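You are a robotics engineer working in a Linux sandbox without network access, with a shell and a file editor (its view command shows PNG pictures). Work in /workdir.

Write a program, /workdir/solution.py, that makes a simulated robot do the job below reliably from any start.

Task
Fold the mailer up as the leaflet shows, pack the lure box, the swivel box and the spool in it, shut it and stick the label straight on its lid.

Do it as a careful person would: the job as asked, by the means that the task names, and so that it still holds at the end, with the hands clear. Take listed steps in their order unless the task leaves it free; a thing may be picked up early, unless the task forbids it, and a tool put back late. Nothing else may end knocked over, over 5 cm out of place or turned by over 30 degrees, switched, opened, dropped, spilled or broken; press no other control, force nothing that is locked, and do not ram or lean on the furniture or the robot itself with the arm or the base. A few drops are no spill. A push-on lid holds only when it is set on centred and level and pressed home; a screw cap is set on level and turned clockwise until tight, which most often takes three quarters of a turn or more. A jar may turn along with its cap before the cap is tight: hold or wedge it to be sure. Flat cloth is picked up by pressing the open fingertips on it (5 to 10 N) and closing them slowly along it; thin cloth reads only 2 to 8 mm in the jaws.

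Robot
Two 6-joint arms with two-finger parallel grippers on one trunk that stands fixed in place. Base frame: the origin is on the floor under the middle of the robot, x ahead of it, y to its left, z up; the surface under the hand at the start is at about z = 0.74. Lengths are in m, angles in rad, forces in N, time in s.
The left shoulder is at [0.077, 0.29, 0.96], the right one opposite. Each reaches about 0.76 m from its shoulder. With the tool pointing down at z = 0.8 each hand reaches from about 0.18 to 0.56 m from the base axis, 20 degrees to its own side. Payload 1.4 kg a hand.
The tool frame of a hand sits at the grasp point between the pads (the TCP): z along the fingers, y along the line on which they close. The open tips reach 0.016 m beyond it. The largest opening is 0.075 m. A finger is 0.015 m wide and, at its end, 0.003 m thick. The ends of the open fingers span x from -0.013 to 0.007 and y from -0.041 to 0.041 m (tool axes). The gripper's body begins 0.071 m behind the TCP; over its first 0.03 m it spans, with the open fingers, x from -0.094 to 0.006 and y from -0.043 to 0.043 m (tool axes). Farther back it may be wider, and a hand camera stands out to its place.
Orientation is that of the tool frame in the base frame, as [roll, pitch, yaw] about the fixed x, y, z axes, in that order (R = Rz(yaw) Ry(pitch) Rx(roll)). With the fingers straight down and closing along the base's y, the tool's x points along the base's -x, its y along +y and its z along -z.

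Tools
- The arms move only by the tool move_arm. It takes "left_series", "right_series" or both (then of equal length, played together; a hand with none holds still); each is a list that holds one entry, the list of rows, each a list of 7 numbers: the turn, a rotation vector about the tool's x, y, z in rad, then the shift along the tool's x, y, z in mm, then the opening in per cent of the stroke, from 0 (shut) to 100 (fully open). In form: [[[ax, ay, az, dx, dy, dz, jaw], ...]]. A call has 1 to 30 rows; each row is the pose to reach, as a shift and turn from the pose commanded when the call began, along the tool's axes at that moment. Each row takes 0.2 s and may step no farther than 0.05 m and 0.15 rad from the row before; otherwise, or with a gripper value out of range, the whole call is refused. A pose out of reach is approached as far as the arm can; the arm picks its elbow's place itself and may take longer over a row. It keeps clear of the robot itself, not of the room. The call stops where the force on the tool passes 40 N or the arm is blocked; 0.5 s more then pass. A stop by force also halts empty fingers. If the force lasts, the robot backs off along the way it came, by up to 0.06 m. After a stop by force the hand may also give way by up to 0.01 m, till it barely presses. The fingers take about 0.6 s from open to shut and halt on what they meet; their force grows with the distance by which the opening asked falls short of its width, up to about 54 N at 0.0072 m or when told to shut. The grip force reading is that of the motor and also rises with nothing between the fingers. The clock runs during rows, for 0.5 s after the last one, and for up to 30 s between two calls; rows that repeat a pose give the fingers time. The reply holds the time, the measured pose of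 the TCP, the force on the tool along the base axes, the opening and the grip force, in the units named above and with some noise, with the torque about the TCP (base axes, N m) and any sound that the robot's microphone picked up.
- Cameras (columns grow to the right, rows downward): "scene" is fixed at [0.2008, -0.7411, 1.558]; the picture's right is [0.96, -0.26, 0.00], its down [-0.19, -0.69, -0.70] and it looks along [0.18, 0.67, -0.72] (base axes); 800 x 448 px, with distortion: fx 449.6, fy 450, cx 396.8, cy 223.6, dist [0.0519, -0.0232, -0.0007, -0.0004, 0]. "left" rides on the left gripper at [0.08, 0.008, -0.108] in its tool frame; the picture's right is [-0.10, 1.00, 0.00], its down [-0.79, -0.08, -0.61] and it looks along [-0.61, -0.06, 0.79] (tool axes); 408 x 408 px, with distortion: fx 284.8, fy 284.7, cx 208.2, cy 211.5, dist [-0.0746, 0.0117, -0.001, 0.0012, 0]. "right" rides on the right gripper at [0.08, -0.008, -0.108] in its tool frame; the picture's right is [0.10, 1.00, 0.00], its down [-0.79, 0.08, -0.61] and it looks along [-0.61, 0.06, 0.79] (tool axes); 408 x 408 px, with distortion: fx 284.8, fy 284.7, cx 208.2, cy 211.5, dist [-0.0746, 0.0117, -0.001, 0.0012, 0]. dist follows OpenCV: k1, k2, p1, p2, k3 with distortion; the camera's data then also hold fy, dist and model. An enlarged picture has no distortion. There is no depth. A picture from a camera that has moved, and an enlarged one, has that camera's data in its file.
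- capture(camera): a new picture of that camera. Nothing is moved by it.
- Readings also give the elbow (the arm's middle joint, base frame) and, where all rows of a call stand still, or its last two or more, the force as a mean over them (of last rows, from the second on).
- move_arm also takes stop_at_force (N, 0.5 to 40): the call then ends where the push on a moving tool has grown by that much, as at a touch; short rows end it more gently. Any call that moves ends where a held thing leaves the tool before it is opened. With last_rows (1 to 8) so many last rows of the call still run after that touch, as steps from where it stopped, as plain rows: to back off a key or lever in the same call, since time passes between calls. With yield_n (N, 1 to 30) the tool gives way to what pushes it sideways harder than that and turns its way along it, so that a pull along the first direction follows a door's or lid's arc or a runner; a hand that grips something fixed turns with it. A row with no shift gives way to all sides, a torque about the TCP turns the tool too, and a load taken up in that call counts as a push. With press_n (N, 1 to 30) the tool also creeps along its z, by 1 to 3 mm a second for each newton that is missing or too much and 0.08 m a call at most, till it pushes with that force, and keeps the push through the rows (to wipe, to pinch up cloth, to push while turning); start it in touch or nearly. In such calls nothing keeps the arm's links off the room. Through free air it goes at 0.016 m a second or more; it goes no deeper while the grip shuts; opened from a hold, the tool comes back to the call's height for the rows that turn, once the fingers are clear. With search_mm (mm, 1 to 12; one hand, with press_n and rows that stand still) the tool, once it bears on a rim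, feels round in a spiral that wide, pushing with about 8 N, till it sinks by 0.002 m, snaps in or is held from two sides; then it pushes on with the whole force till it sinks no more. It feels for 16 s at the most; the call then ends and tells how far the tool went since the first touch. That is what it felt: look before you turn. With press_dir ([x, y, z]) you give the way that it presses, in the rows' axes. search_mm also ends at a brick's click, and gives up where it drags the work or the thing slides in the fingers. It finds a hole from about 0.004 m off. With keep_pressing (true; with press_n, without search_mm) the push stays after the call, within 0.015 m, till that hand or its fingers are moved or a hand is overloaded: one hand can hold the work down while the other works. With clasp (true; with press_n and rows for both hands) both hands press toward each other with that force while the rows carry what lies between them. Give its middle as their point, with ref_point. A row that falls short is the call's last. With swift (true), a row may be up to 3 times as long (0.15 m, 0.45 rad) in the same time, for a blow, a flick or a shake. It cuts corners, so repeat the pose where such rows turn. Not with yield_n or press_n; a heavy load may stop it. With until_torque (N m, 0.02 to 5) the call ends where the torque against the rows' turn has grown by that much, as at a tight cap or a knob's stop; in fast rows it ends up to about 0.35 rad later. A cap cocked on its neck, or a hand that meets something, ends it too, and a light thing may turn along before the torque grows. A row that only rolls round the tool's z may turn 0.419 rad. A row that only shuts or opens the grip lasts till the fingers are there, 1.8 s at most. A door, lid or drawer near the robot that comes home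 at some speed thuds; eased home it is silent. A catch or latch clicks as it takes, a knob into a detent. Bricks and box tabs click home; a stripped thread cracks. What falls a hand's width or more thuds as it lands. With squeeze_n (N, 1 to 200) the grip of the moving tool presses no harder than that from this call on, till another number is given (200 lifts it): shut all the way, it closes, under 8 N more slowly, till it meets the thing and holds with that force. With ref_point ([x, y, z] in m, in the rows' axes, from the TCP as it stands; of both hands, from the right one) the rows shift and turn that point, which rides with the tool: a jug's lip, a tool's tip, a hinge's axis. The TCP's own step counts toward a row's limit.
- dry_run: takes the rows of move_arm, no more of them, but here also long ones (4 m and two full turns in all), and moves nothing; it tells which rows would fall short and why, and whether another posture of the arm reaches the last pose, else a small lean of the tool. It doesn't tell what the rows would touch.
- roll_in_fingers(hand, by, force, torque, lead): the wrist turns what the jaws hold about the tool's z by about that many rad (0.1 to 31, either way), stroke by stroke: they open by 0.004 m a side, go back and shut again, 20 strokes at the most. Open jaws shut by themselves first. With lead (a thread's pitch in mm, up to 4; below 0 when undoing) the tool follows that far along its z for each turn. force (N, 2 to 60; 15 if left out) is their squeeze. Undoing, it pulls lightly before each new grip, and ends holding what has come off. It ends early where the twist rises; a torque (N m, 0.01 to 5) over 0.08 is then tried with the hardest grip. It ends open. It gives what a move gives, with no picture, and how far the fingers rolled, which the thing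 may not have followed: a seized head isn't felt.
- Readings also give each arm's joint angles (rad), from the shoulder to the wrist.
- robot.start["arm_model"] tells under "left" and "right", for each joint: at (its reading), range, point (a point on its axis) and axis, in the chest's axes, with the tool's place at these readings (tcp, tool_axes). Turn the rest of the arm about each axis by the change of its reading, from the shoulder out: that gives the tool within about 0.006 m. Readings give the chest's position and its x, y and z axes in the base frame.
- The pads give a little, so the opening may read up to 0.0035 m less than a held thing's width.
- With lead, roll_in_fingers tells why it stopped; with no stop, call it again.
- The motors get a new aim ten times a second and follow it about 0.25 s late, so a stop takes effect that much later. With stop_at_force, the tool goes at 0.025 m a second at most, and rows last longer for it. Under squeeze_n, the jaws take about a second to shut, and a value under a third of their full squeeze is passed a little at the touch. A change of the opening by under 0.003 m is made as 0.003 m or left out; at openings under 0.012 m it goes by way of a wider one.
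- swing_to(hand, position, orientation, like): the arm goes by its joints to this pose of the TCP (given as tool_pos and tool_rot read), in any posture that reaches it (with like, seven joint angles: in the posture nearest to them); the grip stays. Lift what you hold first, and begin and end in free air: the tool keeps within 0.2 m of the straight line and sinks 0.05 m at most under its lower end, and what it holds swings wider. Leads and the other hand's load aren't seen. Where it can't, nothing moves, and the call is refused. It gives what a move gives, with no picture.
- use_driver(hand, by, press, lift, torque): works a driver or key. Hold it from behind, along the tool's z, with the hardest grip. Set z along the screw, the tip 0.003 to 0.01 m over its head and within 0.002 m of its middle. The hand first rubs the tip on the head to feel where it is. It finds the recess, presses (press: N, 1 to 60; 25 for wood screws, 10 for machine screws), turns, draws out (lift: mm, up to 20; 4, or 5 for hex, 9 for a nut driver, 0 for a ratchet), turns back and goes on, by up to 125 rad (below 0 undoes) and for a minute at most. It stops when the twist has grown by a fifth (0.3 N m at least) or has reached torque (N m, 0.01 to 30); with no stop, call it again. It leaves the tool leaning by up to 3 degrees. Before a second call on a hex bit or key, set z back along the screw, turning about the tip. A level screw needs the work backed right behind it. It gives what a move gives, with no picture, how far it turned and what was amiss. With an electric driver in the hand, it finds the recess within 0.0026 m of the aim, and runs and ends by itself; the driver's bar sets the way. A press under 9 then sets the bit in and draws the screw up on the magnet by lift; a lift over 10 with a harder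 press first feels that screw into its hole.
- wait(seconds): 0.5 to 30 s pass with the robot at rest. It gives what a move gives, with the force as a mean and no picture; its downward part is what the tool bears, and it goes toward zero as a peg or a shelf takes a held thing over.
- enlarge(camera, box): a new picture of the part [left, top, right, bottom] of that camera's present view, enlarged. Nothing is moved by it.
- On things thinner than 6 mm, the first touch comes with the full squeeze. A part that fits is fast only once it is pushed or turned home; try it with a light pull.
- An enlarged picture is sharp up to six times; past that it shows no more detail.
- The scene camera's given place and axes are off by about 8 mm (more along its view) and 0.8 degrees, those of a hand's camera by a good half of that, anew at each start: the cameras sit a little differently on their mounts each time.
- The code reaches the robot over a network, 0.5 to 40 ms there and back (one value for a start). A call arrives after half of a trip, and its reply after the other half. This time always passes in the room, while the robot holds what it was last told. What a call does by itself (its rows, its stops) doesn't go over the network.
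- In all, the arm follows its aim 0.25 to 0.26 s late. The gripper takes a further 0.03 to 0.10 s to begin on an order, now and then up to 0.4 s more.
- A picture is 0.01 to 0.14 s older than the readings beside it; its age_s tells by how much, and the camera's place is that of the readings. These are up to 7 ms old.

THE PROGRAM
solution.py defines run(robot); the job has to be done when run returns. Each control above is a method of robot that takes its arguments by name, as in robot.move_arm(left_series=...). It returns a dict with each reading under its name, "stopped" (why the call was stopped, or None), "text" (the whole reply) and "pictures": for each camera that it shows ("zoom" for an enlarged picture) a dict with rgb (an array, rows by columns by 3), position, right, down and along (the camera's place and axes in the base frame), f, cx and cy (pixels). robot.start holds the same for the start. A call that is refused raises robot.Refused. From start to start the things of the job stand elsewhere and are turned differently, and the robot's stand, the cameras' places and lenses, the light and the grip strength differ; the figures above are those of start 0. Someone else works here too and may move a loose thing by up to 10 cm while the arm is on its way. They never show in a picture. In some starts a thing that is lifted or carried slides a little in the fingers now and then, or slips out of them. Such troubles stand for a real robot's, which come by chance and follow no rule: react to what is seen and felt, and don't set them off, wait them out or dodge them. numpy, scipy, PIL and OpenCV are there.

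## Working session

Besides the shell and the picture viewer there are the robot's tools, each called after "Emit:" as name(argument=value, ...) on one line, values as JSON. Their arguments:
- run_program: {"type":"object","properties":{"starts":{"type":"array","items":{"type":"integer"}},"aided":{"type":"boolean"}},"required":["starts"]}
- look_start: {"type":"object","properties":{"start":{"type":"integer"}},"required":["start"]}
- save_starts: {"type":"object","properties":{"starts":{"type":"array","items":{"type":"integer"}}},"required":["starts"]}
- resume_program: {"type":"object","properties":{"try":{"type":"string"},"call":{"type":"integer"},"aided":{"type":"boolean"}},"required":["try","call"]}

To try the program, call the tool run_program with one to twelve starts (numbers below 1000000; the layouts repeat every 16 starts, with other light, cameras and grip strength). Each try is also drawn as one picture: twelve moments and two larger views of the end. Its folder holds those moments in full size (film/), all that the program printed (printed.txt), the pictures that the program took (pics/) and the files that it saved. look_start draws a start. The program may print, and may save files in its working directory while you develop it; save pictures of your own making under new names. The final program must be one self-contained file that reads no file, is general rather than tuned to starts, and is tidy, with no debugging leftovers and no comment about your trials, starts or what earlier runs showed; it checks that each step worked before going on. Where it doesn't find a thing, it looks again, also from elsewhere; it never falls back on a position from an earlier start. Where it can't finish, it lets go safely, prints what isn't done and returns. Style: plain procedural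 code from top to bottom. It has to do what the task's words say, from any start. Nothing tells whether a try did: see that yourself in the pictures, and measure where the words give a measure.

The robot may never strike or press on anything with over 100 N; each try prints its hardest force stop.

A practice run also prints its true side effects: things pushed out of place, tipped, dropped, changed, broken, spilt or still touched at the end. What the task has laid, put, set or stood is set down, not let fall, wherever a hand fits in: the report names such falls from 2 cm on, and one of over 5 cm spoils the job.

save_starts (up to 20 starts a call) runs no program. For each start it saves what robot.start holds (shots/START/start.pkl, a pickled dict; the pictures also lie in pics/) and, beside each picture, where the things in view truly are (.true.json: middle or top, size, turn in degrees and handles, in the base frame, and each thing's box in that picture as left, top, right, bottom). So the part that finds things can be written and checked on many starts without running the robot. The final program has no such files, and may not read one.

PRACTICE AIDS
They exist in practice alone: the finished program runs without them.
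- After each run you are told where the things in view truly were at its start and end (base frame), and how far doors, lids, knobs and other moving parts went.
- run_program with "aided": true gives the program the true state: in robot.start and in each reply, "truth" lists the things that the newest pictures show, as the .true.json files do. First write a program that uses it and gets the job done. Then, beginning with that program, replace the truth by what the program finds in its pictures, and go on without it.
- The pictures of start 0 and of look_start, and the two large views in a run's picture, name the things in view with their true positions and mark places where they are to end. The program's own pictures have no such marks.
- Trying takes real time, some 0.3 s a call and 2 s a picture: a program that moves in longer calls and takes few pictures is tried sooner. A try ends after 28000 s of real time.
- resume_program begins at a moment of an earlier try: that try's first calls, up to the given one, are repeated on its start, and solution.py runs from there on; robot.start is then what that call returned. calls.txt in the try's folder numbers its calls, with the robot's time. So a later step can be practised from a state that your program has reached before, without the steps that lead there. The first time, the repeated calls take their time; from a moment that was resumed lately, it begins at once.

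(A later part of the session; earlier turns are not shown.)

```bash
cd /workdir && cat src/20_cam.py src/30_blank.py src/40_model.py
```

```text
# ---------------------------------------------------------------- the hands' cameras

def nominal_mount(s):
    along = unit([-0.6086, -0.0602 * s, 0.7912])
    right = unit(np.cross([-0.7875, -0.0775 * s, -0.6114], along))
    return frame([0.08, 0.0078 * s, -0.1238], np.c_[right, np.cross(along, right), along])


def block(xs, ys, zs):
    return np.array([[x, y, z] for x in xs for y in ys for z in zs]) / 1000


MOUNT = {h: nominal_mount(SIDE[h]) for h in HANDS}
TIP_MARKS = np.array([[0.0064, -0.039, -0.0032], [0.0064, 0.039, -0.0032]])     # open fingertips, as pictured
FINGER = np.vstack([block((-6, 7), (0, 3), (0,)), block((-100, 7), (0, 25), (-76, -90))])
GRIPPER = [block((-100, 8), (-48, 48), (-126, -78)), block((-82, -6), (-38, 38), (-260, -126)),
           block((0, 103), (-25, 25), (-150, -112))]
# The table top, seen from above, in cells.
CELL = 0.004
GRID = np.stack(np.meshgrid(np.arange(0.1, 1, CELL), np.arange(-0.8, 0.8, CELL), TABLE, indexing='ij'), -1)[:, :, 0]


def place_camera(pic):
    """Give the picture its camera's calibrated pose."""
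    h = pic['camera']
    pic['hand'] = forward(h, pic['q'] + S['offset'][h])
    pic['T'] = pic['hand'] @ S['mount'][h]
    return pic


def picture(h):
    """A picture from this hand, with its brightness, its tints against the grey table, and what the hands hide."""
    pic = dict(S['robot'].capture(camera=h)['pictures'][h], camera=h)
    axes = Rot.from_matrix(np.c_[pic['right'], pic['down'], pic['along']]).as_matrix()
    pic['q'] = joints_for(h, frame(pic['position'], axes) @ inv(MOUNT[h])) - PLAY * S['way'][h]
    place_camera(pic)
    parts = []
    for k, T in ((h, pic['hand']), (OTHER[h], hand(OTHER[h]))):
        finger = FINGER + [0, S['reply'][k + '_grip_width'] / 2, 0]
        parts += [put(T, X) for X in [finger, finger * [1, -1, 1]] + GRIPPER[:1 if k == h else 3]]
    pic['hidden'] = grown(shade(pic, [X for X in parts if put(inv(pic['T']), X)[:, 2].min() > 0.01]), 5)
    return tint(pic)


def tint(pic):
    rgb = cv2.GaussianBlur(pic['rgb'].astype(np.float32), (0, 0), 0.8) + 1
    if pic['camera'] not in S['grey']:
        plain = rgb[(pic['hidden'] == 0) & (np.abs(np.log(rgb[..., 0] / rgb[..., 2])) < 0.2)]
        S['grey'][pic['camera']] = np.median(plain[plain[:, 1] > np.median(plain[:, 1])], 0)
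    r, g, b = np.log(rgb / S['grey'][pic['camera']]).transpose(2, 0, 1)
    pic.update(light=(r + g + b) / 3, red=r - b, green=g - (r + b) / 2)
    return pic


def project(pic, X, T=None):
    T = pic['T'] if T is None else T
    d = (np.asarray(X) - T[:3, 3]) @ T[:3, :3]
    depth = np.maximum(d[..., 2], 1e-3)
    x, y = d[..., 0] / depth, d[..., 1] / depth
    k1, k2, p1, p2 = pic['dist'][:4]
    r2 = np.minimum(x * x + y * y, 1.5)
    f = 1 + k1 * r2 + k2 * r2 * r2
    x, y = x * f + 2 * p1 * x * y + p2 * (r2 + 2 * x * x), y * f + p1 * (r2 + 2 * y * y) + 2 * p2 * x * y
    return np.stack([pic['cx'] + pic['f'] * x, pic['cy'] + pic['fy'] * y], -1)


def unproject(pic, uv, z):
    """The points at height z that show at these pixels."""
    K = np.array([[pic['f'], 0, pic['cx']], [0, pic['fy'], pic['cy']], [0, 0, 1]])
    rays = cv2.undistortPoints(np.reshape(uv, (-1, 1, 2)).astype(float), K, np.array(pic['dist'], float))[:, 0]
    rays = np.c_[rays, np.ones(len(rays))] @ pic['T'][:3, :3].T
    return pic['T'][:3, 3] + rays * (z - pic['T'][2, 3]) / np.minimum(rays[:, 2:], -0.05)


def sample(image, uv):
    uv = np.clip(uv, -9, 9999).astype(np.float32)
    if uv.ndim == 2:
        return sample(image, uv[None])[0]
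    return cv2.remap(image, uv[..., 0], uv[..., 1], cv2.INTER_LINEAR, borderMode=cv2.BORDER_REPLICATE)


def in_sight(pic, uv, border=3):
    return (uv.min(-1) > border) & (uv.max(-1) < len(pic['rgb']) - 1 - border) & (sample(pic['hidden'], uv) == 0)


def overhead(pic, image):
    """An image laid out on the table's cells; 0 where those are not in sight."""
    uv = project(pic, GRID)
    return sample(image.astype(np.float32), uv) * in_sight(pic, uv)


def cells(X):
    """Where points of the room lie in an overhead image."""
    return ((np.asarray(X) - GRID[0, 0]) / CELL)[..., 1::-1]


def filled(shape, point_sets):
    """A mask of the convex hulls of these sets of pixels."""
    mask = np.zeros(shape[:2], np.uint8)
    for uv in point_sets:
        cv2.fillConvexPoly(mask, cv2.convexHull(np.int32(8 * np.clip(uv, -9999, 9999))), 1, shift=3)
    return mask


def shade(pic, solids):
    return filled(pic['rgb'].shape, [project(pic, X) for X in solids])


def distances(mask):
    """How far (pixels) each pixel is from the mask."""
    return cv2.distanceTransform(np.uint8(mask == 0), cv2.DIST_L2, 5)


def grown(mask, by):
    return np.uint8(distances(mask) <= by)


def find_steps(image, uv, normal, reach):
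    """Along each normal, where the image drops most: the places and the drops."""
    s = np.arange(-reach - 1, reach + 1.1, 0.5)
    profile = sample(image, uv[:, None] + s[None, :, None] * normal[:, None])
    drop = profile[:, :-2] - profile[:, 2:]
    i, k = np.arange(len(uv)), drop[:, 1:-1].argmax(1) + 1
    a, b, c = drop[i, k - 1], drop[i, k], drop[i, k + 1]
    d = s[k + 1] + np.clip(0.25 * (a - c) / np.minimum(a - 2 * b + c, -1e-3), -0.5, 0.5)
    return uv + d[:, None] * normal, np.where((b >= a) & (b >= c), b, 0)


def outline(pic, solids):
    """Points on the outline of convex solids, as weights on their corners, and the outward normals in the picture."""
    uv, first, spots = project(pic, np.vstack(solids)), 0, []
    for solid in solids:
        ring = first + cv2.convexHull(np.float32(uv[first:first + len(solid)]), returnPoints=False).ravel()
        first += len(solid)
        for i, j in zip(ring, np.roll(ring, -1)):
            n = int(min(np.linalg.norm(uv[j] - uv[i]), 400) / 4 + 0.5)
            spots += [(i, j, (k + 0.5) / n) for k in range(n)]
    i, j, t = map(np.array, zip(*spots))
    weights = np.eye(len(uv))[i] * (1 - t[:, None]) + np.eye(len(uv))[j] * t[:, None]
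    normal = (uv[j] - uv[i])[:, ::-1] * [1, -1] / np.linalg.norm(uv[j] - uv[i], axis=1)[:, None]
    outside = sample(shade(pic, solids), weights @ uv + 2.5 * normal) == 0
    return weights[outside], normal[outside]


def fit_shape(pic, image, model, guess, spread, reaches=(9, 5, 3)):
    """Fit the outline of model(figures), a list of convex solids, to where the image drops from 1 to 0.
    Returns the figures and the share of the outline in sight that is matched."""
    guess, figures, share = np.array(guess, float), np.array(guess, float), 0
    for reach in reaches:
        weights, normal = outline(pic, model(figures))
        edge, drop = find_steps(image, project(pic, weights @ np.vstack(model(figures))), normal, reach)
        seen = in_sight(pic, edge) & in_sight(pic, edge + 3 * normal)
        ok = seen & (drop > 0.1)
        if ok.sum() < 12:
            return figures, 0
        weights, normal, edge = weights[ok], normal[ok], edge[ok]
        fit = least_squares(lambda v: np.r_[np.sum((project(pic, weights @ np.vstack(model(v))) - edge) * normal, 1),
                                            (v - guess) / spread],
                            figures, loss='cauchy', f_scale=reach / 3, x_scale=spread, max_nfev=6)
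        figures, share = fit.x, np.sum(np.abs(fit.fun[:ok.sum()]) < 2) / seen.sum()
    return figures, share


def view_pose(h, target, heading, lean, roll, distance, up=0.1):
    """The hand's pose at which the target shows above the fingertips: `up` from the picture's middle, as a slope."""
    T = pointing([0, 0, 0], heading, lean, roll)
    return shifted(T, target - put(T @ MOUNT[h], distance * unit([0, -up, 1])))


# ---------------------------------------------------------------- the flat blank, and calibration on it
# The mailer's frame: origin on the table under the middle of its floor, x to its right, y toward its lid.

CARD = 0.003
HALF_OUTLINE = [
    (0, -109.6), (5.5, -111), (9.6, -115), (11.1, -120.5), (90.3, -120.5), (90.3, -118.7), (108.6, -117.3),
    (133.2, -102.5), (133.2, -55), (129.3, -51), (100, -49), (166.9, -49), (166.9, -44.7), (244.2, -41.7),
    (244.2, -10.5), (247, -8), (247, 8), (244.2, 10.5), (244.2, 41.7), (166.9, 44.7), (166.9, 49), (100, 49),
    (129.3, 51), (133.2, 55), (133.2, 102.5), (108.6, 117.3), (90.3, 118.7), (92.1, 124.6), (102.9, 127.8),
    (113.9, 133.3), (123.4, 139.9), (138.2, 153.7), (146, 163), (146, 183.5), (82.6, 206.3), (82.6, 213.3),
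    (77.4, 213.3), (77.4, 258.5), (76.2, 265.3), (72, 272.7), (64, 278.4), (55.7, 280)]
OUTLINE = np.array([(x, y, 0) for x, y in HALF_OUTLINE] + [(-x, y, 0) for x, y in HALF_OUTLINE[:0:-1]]) / 1000


def blank_edges():
    """Points along the top of the blank's edge, its slits left out, and the edge's direction at each."""
    P, D = [], []
    for a, b in zip(OUTLINE, np.roll(OUTLINE, -1, 0)):
        length = np.linalg.norm(b - a) - 0.004
        n = max(1, int(length / 0.006)) if length > 0.001 else 0
        P += [a + unit(b - a) * (0.002 + (k + 0.5) / n * length) + CARD * UP for k in range(n)]
        D += [unit(b - a)] * n
    x, y = np.abs(P)[:, 0], np.array(P)[:, 1]
    slit = (x < 0.137) & (np.abs(np.abs(y) - 0.05) < 0.004) | (x < 0.1) & (np.abs(y - 0.122) < 0.006)
    return np.array(P)[~slit], np.array(D)[~slit]


EDGE, EDGE_WAY = blank_edges()


def card_in(pic):
    """An image that is 1 on card and 0 on grey things."""
    return np.clip(pic['red'] / 0.3 - 0.1, 0, 1) * np.clip(3 - pic['green'] / 0.1, 0, 1)


def find_blank(pics, yaws):
    """The blank's rough place, or None."""
    evidence = np.clip(sum(overhead(pic, 2 * card_in(pic) - 1) for pic in pics), -1, 1)
    found = []
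    for yaw in yaws:
        shape = np.zeros((151, 151), np.float32)
        cv2.fillPoly(shape, [np.int32((OUTLINE @ turn(2, yaw).T)[:, 1::-1] / CELL + 75.5)], 1)
        match = cv2.filter2D(evidence, -1, shape / shape.sum(), borderType=cv2.BORDER_CONSTANT)
        found.append((match.max(), *GRID.reshape(-1, 3)[match.argmax(), :2], yaw))
    return flat(*max(found)[1:]) if max(found)[0] > 0.2 else None


def fit_blank(pic, M):
    """Match the outline of the blank, which lies roughly at M, in one picture whose camera's pose is in doubt."""
    M = find_blank([pic], yaw_of(M) + np.radians(np.arange(-12, 13, 4)))
    if M is None:
        return None
    tan = cv2.GaussianBlur(pic['rgb'][..., 0].astype(np.float32) - pic['rgb'][..., 2], (0, 0), 0.7)
    C = inv(M) @ pic['T']
    for reach in (16, 10, 5, 3):
        uv = project(pic, EDGE, C)
        n = (project(pic, EDGE + 0.001 * EDGE_WAY, C) - uv)[:, ::-1] * [-1, 1]
        n /= np.linalg.norm(n, axis=1)[:, None] + 1e-9
        e, drop = find_steps(tan, uv, n, reach)
        ok = in_sight(pic, e) & (drop > 5)
        if ok.sum() < 50:
            return None
        fit = least_squares(lambda v: np.r_[np.sum((project(pic, EDGE[ok], C @ small(v)) - e[ok]) * n[ok], 1), 20 * v],
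                            np.zeros(6), loss='cauchy', f_scale=max(0.4, reach / 8), x_scale=[0.01] * 3 + [0.003] * 3,
                            max_nfev=12)
        C = C @ small(fit.x)
    good = np.flatnonzero(ok)[np.abs(fit.fun[:-6]) < 0.8]
    if len(good) < max(60, 0.7 * ok.sum()):
        return None
    return dict(pic=pic, P=EDGE[good[::3]], e=e[good[::3]], n=n[good[::3]])


def clear_way(h, path, floor):
    hull = np.vstack([put(T, HULL) for T in path])
    return hull[:, 2].min() > floor and hull[:, 0].max() < 0.62 and min(room(h, T) for T in path) > 0.1


def calibration_views(h, M, count):
    """Views of the blank in arm postures that differ as much as they can."""
    target = put(M, [0, 0.04, 0])
    views = [view_pose(h, target, -SIDE[h] * heading, lean, roll, distance)
             for heading in (-20, 20, 60, 100, 140) for lean in (0, 20, 40) for roll in (-120, -80, -40, 0, 40, 80, 120)
             for distance in (0.29, 0.36)]
    views = [T for T in views if clear_way(h, [T], 0.835) and (T @ MOUNT[h])[2, 2] < -0.6
             and put(T, HULL)[:, 0].min() > 0.2 and SIDE[h] * T[1, 3] > -0.17]
    Q = np.array([joints_for(h, T) for T in views]) * [2, 1.5, 1.5, 1.5, 1.5, 0.6]
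    chosen = [int(np.argmin(np.linalg.norm(Q - Q.mean(0), axis=1)))]
    while len(chosen) < min(count, len(views)):
        chosen.append(int(np.argmax(np.linalg.norm(Q[:, None] - Q[chosen], axis=2).min(1))))
    return [views[i] for i in chosen[:1] + sorted(chosen[1:], key=lambda i: Q[i, 5])]


def find_fingertips(pics):
    """The two open fingertips: what stays dark in all of a hand camera's pictures."""
    still = np.percentile([p['rgb'][..., 0] for p in pics], 80, axis=0).astype(np.float32)
    tips = []
    for left in (90, 248):
        patch = cv2.resize(still[140:220, left:left + 80], None, fx=5, fy=5, interpolation=cv2.INTER_CUBIC)
        dark = (patch < np.percentile(patch, [3, 60]).mean()).astype(np.uint8)
        _, labels, stats, _ = cv2.connectedComponentsWithStats(dark)
        v, u = np.nonzero(labels == 1 + stats[1:, 4].argmax())
        end = v < v.min() + 20
        tips.append([(u[end].mean() - 2) / 5 + left, (v[end].mean() - 2) / 5 + 140])
    return np.array(tips)


def solve_calibration(pics, M):
    """Set the joint offsets, camera mounts and blank's place that best explain the pictures. False if they don't."""
    fits = [fit for fit in (fit_blank(pic, M) for pic in pics) if fit]
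    own = {h: [pic for pic in pics if pic['camera'] == h] for h in HANDS}
    tips = {h: find_fingertips(own[h]) for h in HANDS}
    aims = {h: joints_for(h, S['aim'][h]) - S['offset'][h] for h in HANDS}
    spread = np.tile([0.04] * 6 + [0.008] * 3 + [0.005] * 3, 2)

    def errors(v):
        for k, h in enumerate(HANDS):
            S['offset'][h], S['mount'][h] = v[12 * k:12 * k + 6], MOUNT[h] @ small(v[12 * k + 6:12 * k + 12])
        S['box'] = flat(*v[24:])
        seen = [project(f['pic'], f['P'], inv(S['box']) @ place_camera(f['pic'])['T']) - f['e'] for f in fits]
        return [0.35 * np.sum(d * f['n'], 1) for d, f in zip(seen, fits)] + [v[:24] / spread] + [
            2 * (project(own[h][0], TIP_MARKS, S['mount'][h]) - tips[h]).ravel() for h in HANDS]

    start = np.r_[np.zeros(24), M[:2, 3], yaw_of(M)]
    solved = least_squares(lambda v: np.concatenate(errors(v)), start, loss='soft_l1', x_scale=0.01, max_nfev=20).x
    misfit = np.array([np.median(np.abs(e)) / 0.35 for e in errors(solved)[:len(fits)]])
    print('cal', misfit, solved[24:] * [1000, 1000, 57.3])
    good = min(sum(f['pic']['camera'] == h for f in fits) for h in HANDS) >= 4 and np.percentile(misfit, 85) < 2
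    errors(solved if good else start)
    for h in HANDS:
        S['aim'][h] = forward(h, aims[h] + S['offset'][h])
    for pic in pics:
        place_camera(pic)
    return good


def survey(h):
    """Pictures of this hand's half of the table, from high up."""
    pics = []
    for x, y, z, heading, lean in ((0.28, 0.09, 0.97, -20, 0), (0.42, 0.1, 1.05, -15, 26), (0.42, 0.36, 1.06, 12, 26),
                                   (0.28, 0.36, 0.975, 10, 0)):
        T = pointing([x, y * SIDE[h], z], heading * SIDE[h], lean)
        play({h: arc(h, S['aim'][h], T) + [T]}, {h: 100})
        pics.append(picture(h))
    play({h: arc(h, S['aim'][h], parked(h))})
    return pics


def calibrate():
    """Find the blank and calibrate both arms on it. Returns the pictures of the table."""
    play({h: arc(h, S['aim'][h], parked(h)) for h in HANDS})
    for attempt in range(3):
        overview = survey('left') + survey('right')
        M, pics = find_blank(overview, np.radians(np.arange(0, 360, 5))), []
        for h in HANDS if M is not None else ():
            for T in calibration_views(h, M, 7):
                path = arc(h, S['aim'][h], T)
                if clear_way(h, path, 0.825) and play({h: path + [T]}):
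                    pics.append(picture(h))
            play({h: arc(h, S['aim'][h], parked(h))})
        if pics and solve_calibration(overview + pics, M):
            return overview
    raise Failed('the flat mailer was not found')


# ---------------------------------------------------------------- the mailer as hinged panels
# Sides are -1 (the mailer's left) and 1. A crease is (parent panel, distance from the origin, outward direction).

CREASES = {'front': ('floor', 0.0475, (0, -1, 0)), 'back': ('floor', 0.0475, (0, 1, 0)),
           'lid': ('back', 0.1205, (0, 1, 0)), 'tuck': ('lid', 0.2124, (0, 1, 0))}
for s in (-1, 1):
    CREASES.update({('front ear', s): ('front', 0.0898, (s, 0, 0)), ('back ear', s): ('back', 0.0898, (s, 0, 0)),
                    ('outer', s): ('floor', 0.0932, (s, 0, 0)), ('top', s): (('outer', s), 0.1664, (s, 0, 0)),
                    ('inner', s): (('top', s), 0.1731, (s, 0, 0)), ('wing', s): ('lid', 0.082, (s, 0, 0))})


def panel(name, angles):
    """The move that takes a panel from the flat blank to its place at these crease angles (degrees)."""
    if name == 'floor':
        return np.eye(4)
    parent, distance, outward = CREASES[name]
    pivot = distance * np.array(outward) + [0, 0, CARD / 2]
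    R = cv2.Rodrigues(np.cross(outward, UP) * np.radians(angles.get(name, 0)))[0]
    return panel(parent, angles) @ frame(pivot - R @ pivot, R)
```

```bash
cd /workdir && cat src/50_moves.py src/60_fold.py src/70_shut.py
```

```text
# ---------------------------------------------------------------- moves in the mailer's frame (mm, degrees, N)
# A move is written for the right hand on the mailer's right side, and mirrored for the left hand.

EX, EY = np.array([1.0, 0, 0]), np.array([0, 1.0, 0])


def mirror(h, v):
    return np.asarray(v, float) * [-SIDE[h], 1, 1]


def at(h, p, heading, lean, roll=0, tilt=0, finger=0):
    """Like pointing(); tilt leans the fingers on to the left of the heading.
    The point that comes to p lies `finger` mm from the middle, along the line on which they close."""
    s = -SIDE[h]
    heading, lean, tilt, roll = np.radians([90 + s * (heading - 90), lean, s * tilt, s * roll])
    R = turn(2, heading) @ turn(1, -lean) @ turn(0, tilt) @ turn(2, roll) @ np.diag([-1.0, 1, -1])
    return S['box'] @ frame(mirror(h, p) / 1000, R) @ frame([0, -s * finger / 1000, 0])


def on(name, angles, T):
    """A pose on the flat blank, carried along with a panel as that is folded."""
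    return S['box'] @ panel(name, angles) @ inv(S['box']) @ T


def along(h, force):
    return mirror(h, force) @ S['box'][:3, :3].T


def miss(h):
    """How far the fingertips are from their aim."""
    return mirror(h, 1000 * (hand(h)[:3, 3] - S['aim'][h][:3, 3]) @ S['box'][:3, :3])


def raised(T, mm):
    return shifted(T, UP * mm / 1000)


def backed(T, mm):
    return T @ frame([0, 0, -mm / 1000])


def ramp(t, *knots):
    """Straight lines through the knots (t, value, value, ...)."""
    knots = np.array(knots, float)
    return np.squeeze([np.interp(t, knots[:, 0], column) for column in knots[:, 1:].T])


def swing(hinge, out, angle, radius, off=0, inward=UP):
    """A point of a flap that lies along `out` when flat: `radius` from its hinge, `off` to its inner side."""
    c, s = np.cos(np.radians(angle)), np.sin(np.radians(angle))
    return np.asarray(hinge) + (radius * c - off * s) * out + (radius * s + off * c) * inward


def need(done, what='a move was cut short'):
    if not done:
        raise Failed(what)


def go(h, *stops, **options):
    need(move(h, *stops, **options))


def follow(h, poses, forces=None, jaw=None, rest=1, **options):
    need(play({h: list(poses) + [poses[-1]] * rest}, None if jaw is None else {h: jaw},
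              None if forces is None else {h: along(h, forces)}, **options))


def travel(h, *stops, jaw=None):
    """Go through free air, from stop to stop."""
    follow(h, [T for A, B in zip((S['aim'][h],) + stops, stops) for T in arc(h, A, B)], jaw=jaw, rest=0)


def aside(h):
    """Out of the other hand's way, above the mailer's flaps."""
    x, y = S['box'][:2, 3]
    return pointing([x - 0.07, y + 0.26 * SIDE[h], 0.9], -12 * SIDE[h], 5)


def hold(h, T, force=18):
    """Come down with shut fingers and keep pressing."""
    go(h, raised(T, 25), raised(T, 6), T, jaw=0)
    go(h, T, push=-force * UP, rest=2)


def let_go(h, mm=30):
    go(h, S['aim'][h], push=np.zeros(3), rest=1)
    go(h, raised(S['aim'][h], mm))


def stand_aside(h):
    let_go(h, 45)
    travel(h, aside(h))


def peel(h, pose, out, radius, top, lift, bear, jaw):
    """Raise a flat flap: a finger bears on its edge, low down, and carries it up by friction."""
    beyond = shifted(pose(0), along(h, 0.009 * out))
    travel(h, raised(beyond, 45), jaw=jaw)
    go(h, raised(beyond, 8), rest=1)
    go(h, raised(beyond, -3), step=0.003, rest=1)
    felt = (miss(h)[2] - 3) * UP
    go(h, raised(beyond, felt[2]), push=-3 * UP)
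    go(h, raised(pose(0), felt[2]), step=0.002, push=along(h, -bear * out - 3 * UP), rest=2)
    felt = along(h, felt + (miss(h) @ out) * out) / 1000
    print('  bears', miss(h), felt*1000)
    angles = np.r_[0, 1, 3, 6, np.arange(10, top + 0.1, 5)]
    follow(h, [shifted(pose(a), felt) for a in angles],
           [swing(0, out, a, -ramp(a, (20, bear), (50, 0.6 * bear)), ramp(a, (0, -3), (1, 0), (14, lift))) for a in angles])
    print('  top', miss(h))
    return miss(h) @ swing(0, out, top, -1) < 10.5


# ---------------------------------------------------------------- folding the mailer up

# Holding the front wall: how far to the side, the hand's tilt, and how far up the wall.
DEEP, SHALLOW, PINCH_PRESS = (45, 33, 41), (28, 20, 52), 13
# Rolling a side over: on_side's figures from row to row.
ROLL = [(0, 13, 5, 73, 26, 0, 14, 15, 0), (4, 32, 12, 73, 26, 0, 16, 18, 0), (9, 60, 13, 73, 26, 0, 16, 26, 0),
        (12, 75, 14, 50, 0, 0, 12, 30, -4), (16, 91, 15, 50, 0, 0, 8, 33, -4), (22, 91, 45, 48, 0, 62, 0, 33, -4),
        (27, 91, 75, 48, 0, 62, 0, 30, -3), (31, 91, 100, 48, 0, 60, 0, 30, -2), (37, 91, 135, 48, 0, 47, 0, 30, -2),
        (43, 91, 165, 50, 0, 27, 0, 30, -2), (45, 90, 173, 50, 0, 21, 0, 30, -1.5)]


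def lead(slope):
    """The angle at which a hand takes the front wall when that slopes by this angle."""
    return slope + ramp(slope, (30, 18), (55, 0))


def fork(h, slope, floor, radius, off, opening):
    """The pose with the outer fingertip `off` mm from the front wall, which slopes by one angle, the floor by the other."""
    x, tilt, _ = S['pinch'][h]
    foot = swing([x, 47.5, 1.5], -EY, floor, 95)
    return at(h, swing(foot, -EY, slope, radius, off), 90, 90 - lead(slope), 90, tilt, 0.375 * opening)


def wall_pinch(h, angle):
    """The pose at which the hand that has taken the front wall holds it at this angle."""
    x, tilt, radius = S['pinch'][h]
    T = at(h, swing([x, -47.5, 1.5], -EY, angle, radius), 90, 90 - angle, 90, tilt)
    return S['held'][h] @ inv(S['box']) @ T


def behind_lid(h, angle):
    """The pose with the shut fingers behind the lid as it rises: first under its wing, then farther in."""
    yaw, dip, roll, x, radius, off = ramp(angle, (15, 14, 35, 15, 128, 126, -16), (40, 0, 26, 25, 126, 126, -13),
                                          (58, -12, 15, 60, 115, 124, -12), (70, -18, 7, 85, 85, 120, -10),
                                          (80, -20, 1, 90, 64, 114, -7), (100, -26, -5, 90, 58, 110, -6))
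    yaw, dip, roll = np.radians([yaw, dip, roll])
    z = mirror(h, [-np.cos(dip) * np.cos(yaw), np.cos(dip) * np.sin(yaw), -np.sin(dip)])
    across = -SIDE[h] * unit(np.cross(UP, z))
    R = np.c_[across, np.cross(z, across), z] @ turn(2, -SIDE[h] * roll)
    return on('back', {'back': angle}, S['box'] @ frame(mirror(h, [x, 47.5 + radius, off]) / 1000, R))


def behind_back_ear(h, angle, wall, off=0):
    heading, lean, gap = ramp(angle, (0, 171, 50, -9), (40, 168, 48, -6), (80, 160, 42, -4), (125, 150, 32, -3))
    wall += 11 * np.cos(np.radians(angle))
    rise, inward = swing(0, EY, wall, 1), swing(0, EY, wall, 0, 1)
    return at(h, swing(np.array([89.8, 47.5, 1.5]) + 24 * rise, EX, angle, 31, gap + off, inward), heading, lean, -90)


def before_front_ear(h, angle, wall, off=-5):
    rise, inward = swing(0, -EY, wall, 1), swing(0, -EY, wall, 0, 1)
    return at(h, swing(np.array([89.8, -47.5, 1.5]) + 45 * rise, EX, angle, 30, off, inward), 90, 90 - wall, 90, 38)


def on_side(h, outer, inner, radius, depth, width, lean, tilt, off):
    """The pose with the inner finger, `depth` from its tip, on the inner wall's outside, `radius` from its crease."""
    apex = swing(swing([93.2, -0.3 * depth, 1.5], EX, outer, 73.2), EX, outer + inner / 2, 6.7)
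    T = at(h, swing(apex, EX, outer + inner, radius, off), 180, lean, -90, -tilt, width / 2 + 0.23 * depth)
    return backed(T, -depth)


def tip_up_front():
    """Bend the flat blank at the back wall's foot, so that the front wall stays up in the air."""
    holder = at('right', [42, 102, 2], 178, 45)
    travel('right', raised(holder, 40), jaw=0)
    hold('right', holder)

    def pose(angle, beyond=0):
        return at('left', swing([34, 47.5, 0], -EY, angle, 168 + beyond), 90, 10, 90, finger=37.5)

    for attempt in range(3):
        carried = peel('left', pose, -EY, 168, 80, 1.9, 6, 100)
        see('V')
        follow('left', [pose(a) for a in range(74, 30, -5)] + [shifted(pose(32, 18), along('left', [0.02, 0, 0.02]))], [0, 0, 0])
        if carried:
            break


def take_front_wall(h, slope, floor=0, pinch=DEEP):
    """Fork the front wall's edge and shut the fingers on it."""
    S['pinch'][h] = pinch
    below, opening = (-22, 80) if floor else (-20, 55)
    ready = fork(h, slope, floor, 94, below - 2, opening)
    travel(h, raised(ready, 45), jaw=opening)
    go(h, ready, step=0.012, rest=1)
    go(h, fork(h, slope, floor, pinch[2], below, opening), step=0.012, rest=1)
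    openings = [j for j in (65, 50, 35, 22, 0, 0, 0, 0) if j < opening]
    follow(h, [fork(h, slope, floor, pinch[2], ramp(j, (0, -1), (35, -14), (opening, below)), j) for j in openings], jaw=openings)
    need(S['reply'][h + '_grip_width'] > 0.0008, 'the fingers missed the front wall')
    S['wall'], S['held'][h] = lead(slope), S['box']


def turn_front_wall(h, angle):
    angles = np.linspace(S['wall'], angle, int(abs(angle - S['wall']) / 4) + 3)[1:]
    follow(h, [wall_pinch(h, t) for t in angles], [0, 0, -PINCH_PRESS])
    S['wall'] = angle


def release_front_wall(h):
    follow(h, [S['aim'][h]] * 5, [[0, 0, -4], [0, 0, 0]], jaw=[0, 0, 20, 35, 45])
    clear = backed(S['aim'][h], 96 - S['pinch'][h][2])
    go(h, clear, shifted(clear, along(h, [0.02, -0.02, 0.02])), step=0.015)
    travel(h, aside(h))


def hand_over(h, pinch=DEEP):
    """This hand takes the front wall from the other one."""
    take_front_wall(h, S['wall'], 0, pinch)
    turn_front_wall(h, S['wall'])
    release_front_wall(OTHER[h])


def fold_back_ear(h, wall):
    T = at(h, [122, 47.5 + 22 / np.tan(np.radians(wall)), 6], 171, 50, -90)
    before = shifted(T, along(h, 0.034 * EX))
    travel(h, raised(before, 50) @ frame([0, 0, -0.02]), jaw=0)
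    go(h, before, step=0.015, rest=1)
    go(h, T, step=0.008)
    angles = np.arange(0, 126, 7)
    inward = swing(0, EY, wall, 0, 1)
    follow(h, [behind_back_ear(h, e, wall) for e in angles], [swing(0, EX, e, 0, ramp(e, (0, 0.5), (20, 3.4)), inward) for e in angles])
    see('back ear top', h)
    follow(h, [behind_back_ear(h, e, wall, -5) for e in range(114, 50, -12)], [0, 0, 0])
    go(h, backed(S['aim'][h], 60))


def fold_front_ear(h, wall):
    T = before_front_ear(h, 0, wall, -16)
    travel(h, raised(backed(S['aim'][h], 30), 30), backed(T, 70), jaw=0)
    go(h, T, step=0.012)
    angles = np.arange(0, 176, 8)
    inward = swing(0, -EY, wall, 0, 1)
    follow(h, [before_front_ear(h, e, wall) for e in angles], [swing(0, EX, e, 0, ramp(e, (0, 0.5), (20, 3.7)), inward) for e in angles])
    see('front ear top', h)
    follow(h, [before_front_ear(h, e, wall, -10) for e in range(165, 70, -12)], [0, 0, 0])
    go(h, raised(backed(S['aim'][h], 40), 40))


def rock(h, start, end):
    """Tip the mailer, held by its front wall, so that the flap on its far side comes off the table."""
    pivot = S['held'][h] @ frame(mirror(h, [0.0932, 0, 0]))
    held = inv(pivot) @ wall_pinch(h, S['wall'])
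    follow(h, [pivot @ frame(R=turn(1, -SIDE[h] * np.radians(a))) @ held for a in np.linspace(start, end, 6)[1:]],
           [0, 0, -1 if end else -PINCH_PRESS], rest=2)


def roll_side(h):
    """Raise the side flap, roll its inner wall over the ears and squeeze the walls together."""
    T = on_side(h, *ramp(0, *ROLL))
    before = shifted(T, along(h, 0.018 * EX))
    travel(h, raised(before, 60), jaw=0)
    rock(OTHER[h], 0, 7)
    go(h, before, step=0.015, rest=1)
    go(h, T, step=0.004, push=along(h, -2 * EX), rest=2)
    rock(OTHER[h], 7, 0); see('scooped')
    path = [ramp(t, *ROLL) for t in range(1, 46)]
    forces = [swing(0, EX, p[0] + p[1], -ramp(t, (5, 2), (12, 0)), ramp(t, (0, 1.3), (16, 1.5), (19, 3.5), (39, 3.5), (45, 1)))
              for t, p in enumerate(path, 1)]
    follow(h, [on_side(h, *p) for p in path], forces, [p[4] / 0.75 for p in path], rest=0)
    T = on_side(h, 90, 180, 50, 0, 9.7, 0, 30, -1.5)
    go(h, T, jaw=0, push=np.zeros(3), rest=4)
    need(0.007 < S['reply'][h + '_grip_width'] < 0.0105, 'the side did not fold flat')
    for squeeze, drag in ((9, 19), (15, 27)):
        go(h, T, rest=3, squeeze_n=squeeze)
        follow(h, [T] * 6, -np.linspace(drag / 3, drag, 6)[:, None] * UP, rest=1)
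        clicked = 'click' in S['reply']['text']
        see('dragged', h); print(clicked, miss(h))
        if clicked:
            break
    move(h, raised(T, -8), push=np.zeros(3))
    go(h, S['aim'][h], jaw=40, rest=3, squeeze_n=200)
    go(h, raised(backed(S['aim'][h], 45), 38))
    return clicked


def raise_back_wall(h, start):
    T = behind_lid(h, start - 3)
    travel(h, raised(backed(T, 60), 60), jaw=0)
    go(h, backed(T, 40), T, step=0.012)
    angles = np.r_[np.arange(start, 58, 4), np.arange(60, 99, 2)]
    follow(h, [behind_lid(h, t) for t in angles],
           [swing(0, EY, t, 0, ramp(t, (start, 0), (76, 2.4), (86, 6))) for t in angles])
    see('back top'); print(miss(h))
    go(h, behind_lid(h, 86), push=np.zeros(3))
    travel(h, at(h, [175, 58, 125], 178, 62, -75), aside(h))


# ---------------------------------------------------------------- shutting the mailer

# Folding a wing: the front fingertip's place (x, y) and the opening, from row to row.
WING = [(0, 126, 60, 0), (3, 126, 48, 0), (6, 123, 32, 0), (9, 114, 17, 17), (12, 100, 6, 45), (15, 85, 2, 52),
        (18, 70, 4, 48), (21, 56, 12, 39), (24, 46, 22, 28), (27, 39, 31, 19), (29, 37, 34, 16)]


def on_wing(h, x, y, width):
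    return at(h, [x, y + width / 2, 120], 180, 62)


def fold_wing(h):
    """Sweep the wing round and squeeze it flat against the lid, so that it springs back to a right angle."""
    T = on_wing(h, 126, 64, 0)
    travel(h, shifted(T, along(h, [0.05, 0, 0.01])), jaw=0)
    go(h, T)
    path = [ramp(t, *WING) for t in range(30)]
    forces = [swing(0, EX, np.degrees(np.arctan2(50 - y, x - 82)), 0, ramp(t, (2, 0), (5, 3), (19, 3), (26, 0)), -EY)
              for t, (x, y, _) in enumerate(path)]
    follow(h, [on_wing(h, *p) for p in path], forces, [p[2] / 0.75 for p in path], rest=2)
    see('wing', h); print(miss(h), S['reply'][h+'_grip_width'])
    path = [(36, 30, 22), (46, 10, 43), (62, -6, 60), (85, -16, 70), (110, -16, 70)]
    follow(h, [on_wing(h, *ramp(t, *[(k, *p) for k, p in enumerate(path)])) for t in np.arange(0, 4.1, 0.5)],
           jaw=[ramp(t, *[(k, p[2] / 0.75) for k, p in enumerate(path)]) for t in np.arange(0, 4.1, 0.5)], rest=0)


def tuck_pinch(h, angle):
    return on('tuck', {'back': 90, 'lid': angle / 12, 'tuck': angle}, at(h, [45, 246, 1.5], 225, 90, -90))


def bend_tuck(h):
    T = tuck_pinch(h, 0)
    travel(h, backed(T, 65), jaw=50)
    go(h, T, rest=1)
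    go(h, T, jaw=0, rest=3)
    see('pinched', h); print(miss(h), S['reply'][h+'_grip_width'])
    top = max(t for t in range(60, 84, 2) if t == 60 or room(h, tuck_pinch(h, t)) > 0.06)
    follow(h, [tuck_pinch(h, t) for t in np.linspace(0, top, 17)], np.linspace([0, 0, -3], [0, 0, -6], 17))
    see('tuck', h); print(top, miss(h))
    follow(h, [tuck_pinch(h, t) for t in np.linspace(top, 42, 6)], [0, 0, -2])
    go(h, S['aim'][h], jaw=40, push=np.zeros(3), rest=3)
    go(h, backed(S['aim'][h], 70))


def astride(h, lid, tuck, lean):
    """The pose and the opening (mm) with the near fingertip on the tuck flap and the far one on or behind the lid."""
    angles = {'back': 90, 'lid': lid, 'tuck': tuck}
    near = 1000 * put(panel('tuck', angles), [0.015, 0.2124 + ramp(lid, (20, 0.044), (55, 0.036)), -0.001])
    face, across = panel('lid', angles), swing(0, EY, lean, 1)
    width = max((1000 * face[:3, 3] - near) @ face[:3, 2] / (across @ face[:3, 2]), ramp(tuck, (75, 70), (112, 35)))
    return at(h, near + across * width / 2, 90, lean, 90, 25), width


def on_lid(h, lid, lean, width):
    """The pose with the far fingertip on the lid."""
    spot = 1000 * put(panel('lid', {'back': 90, 'lid': lid}), [0.015, 0.181, -0.001])
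    return at(h, spot - swing(0, EY, lean, width / 2), 90, lean, 90, 25)


def tuck_in(h, lid, tuck):
    """Curl the tuck flap under the lid and lower both until the flap hooks behind the front wall."""
    knots = [(0, lid, tuck - 8, 10, 0, 0), (2, lid + 1, tuck, 10, 0, 0), (6, 8, 55, 10, 0.6, 3), (10, 7, 75, 10, 2.4, 6),
             (15, 7, 100, 10, 2.4, 5.5), (19, 10, 120, 12, 1.2, 4.5), (24, 36, 124, 18, 0, 4.5), (29, 58, 121, 24, 0, 4)]
    path = [ramp(t, *knots) for t in range(30)]
    poses, widths = zip(*[astride(h, *p[:3]) for p in path])
    travel(h, raised(poses[0], 40), jaw=widths[0] / 0.75)
    go(h, poses[0])
    follow(h, poses, [[0, p[3], -p[4]] for p in path], np.array(widths) / 0.75, rest=0)
    see('in'); print(miss(h), S['reply'][h+'_grip_width'])
    steps = np.array([4, 9, 16, 24, 30])
    follow(h, [shifted(poses[-1], along(h, [0, -0.55 * d, 0.35 * d]) / 1000) for d in steps], [0, 0, 0],
           np.minimum(100, (widths[-1] + steps) / 0.75))
    see('hooked'); print(miss(h), S['reply'][h+'_grip_width'])


def press_lid(h):
    angles = np.arange(53, 94, 4)
    follow(h, [on_lid(h, a, 24, 75) for a in angles], [-ramp(a, (53, 2), (62, 7), (92, 12)) * UP for a in angles], 100, rest=2)
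    see('down'); print(miss(h))
    let_go(h, 50)
```

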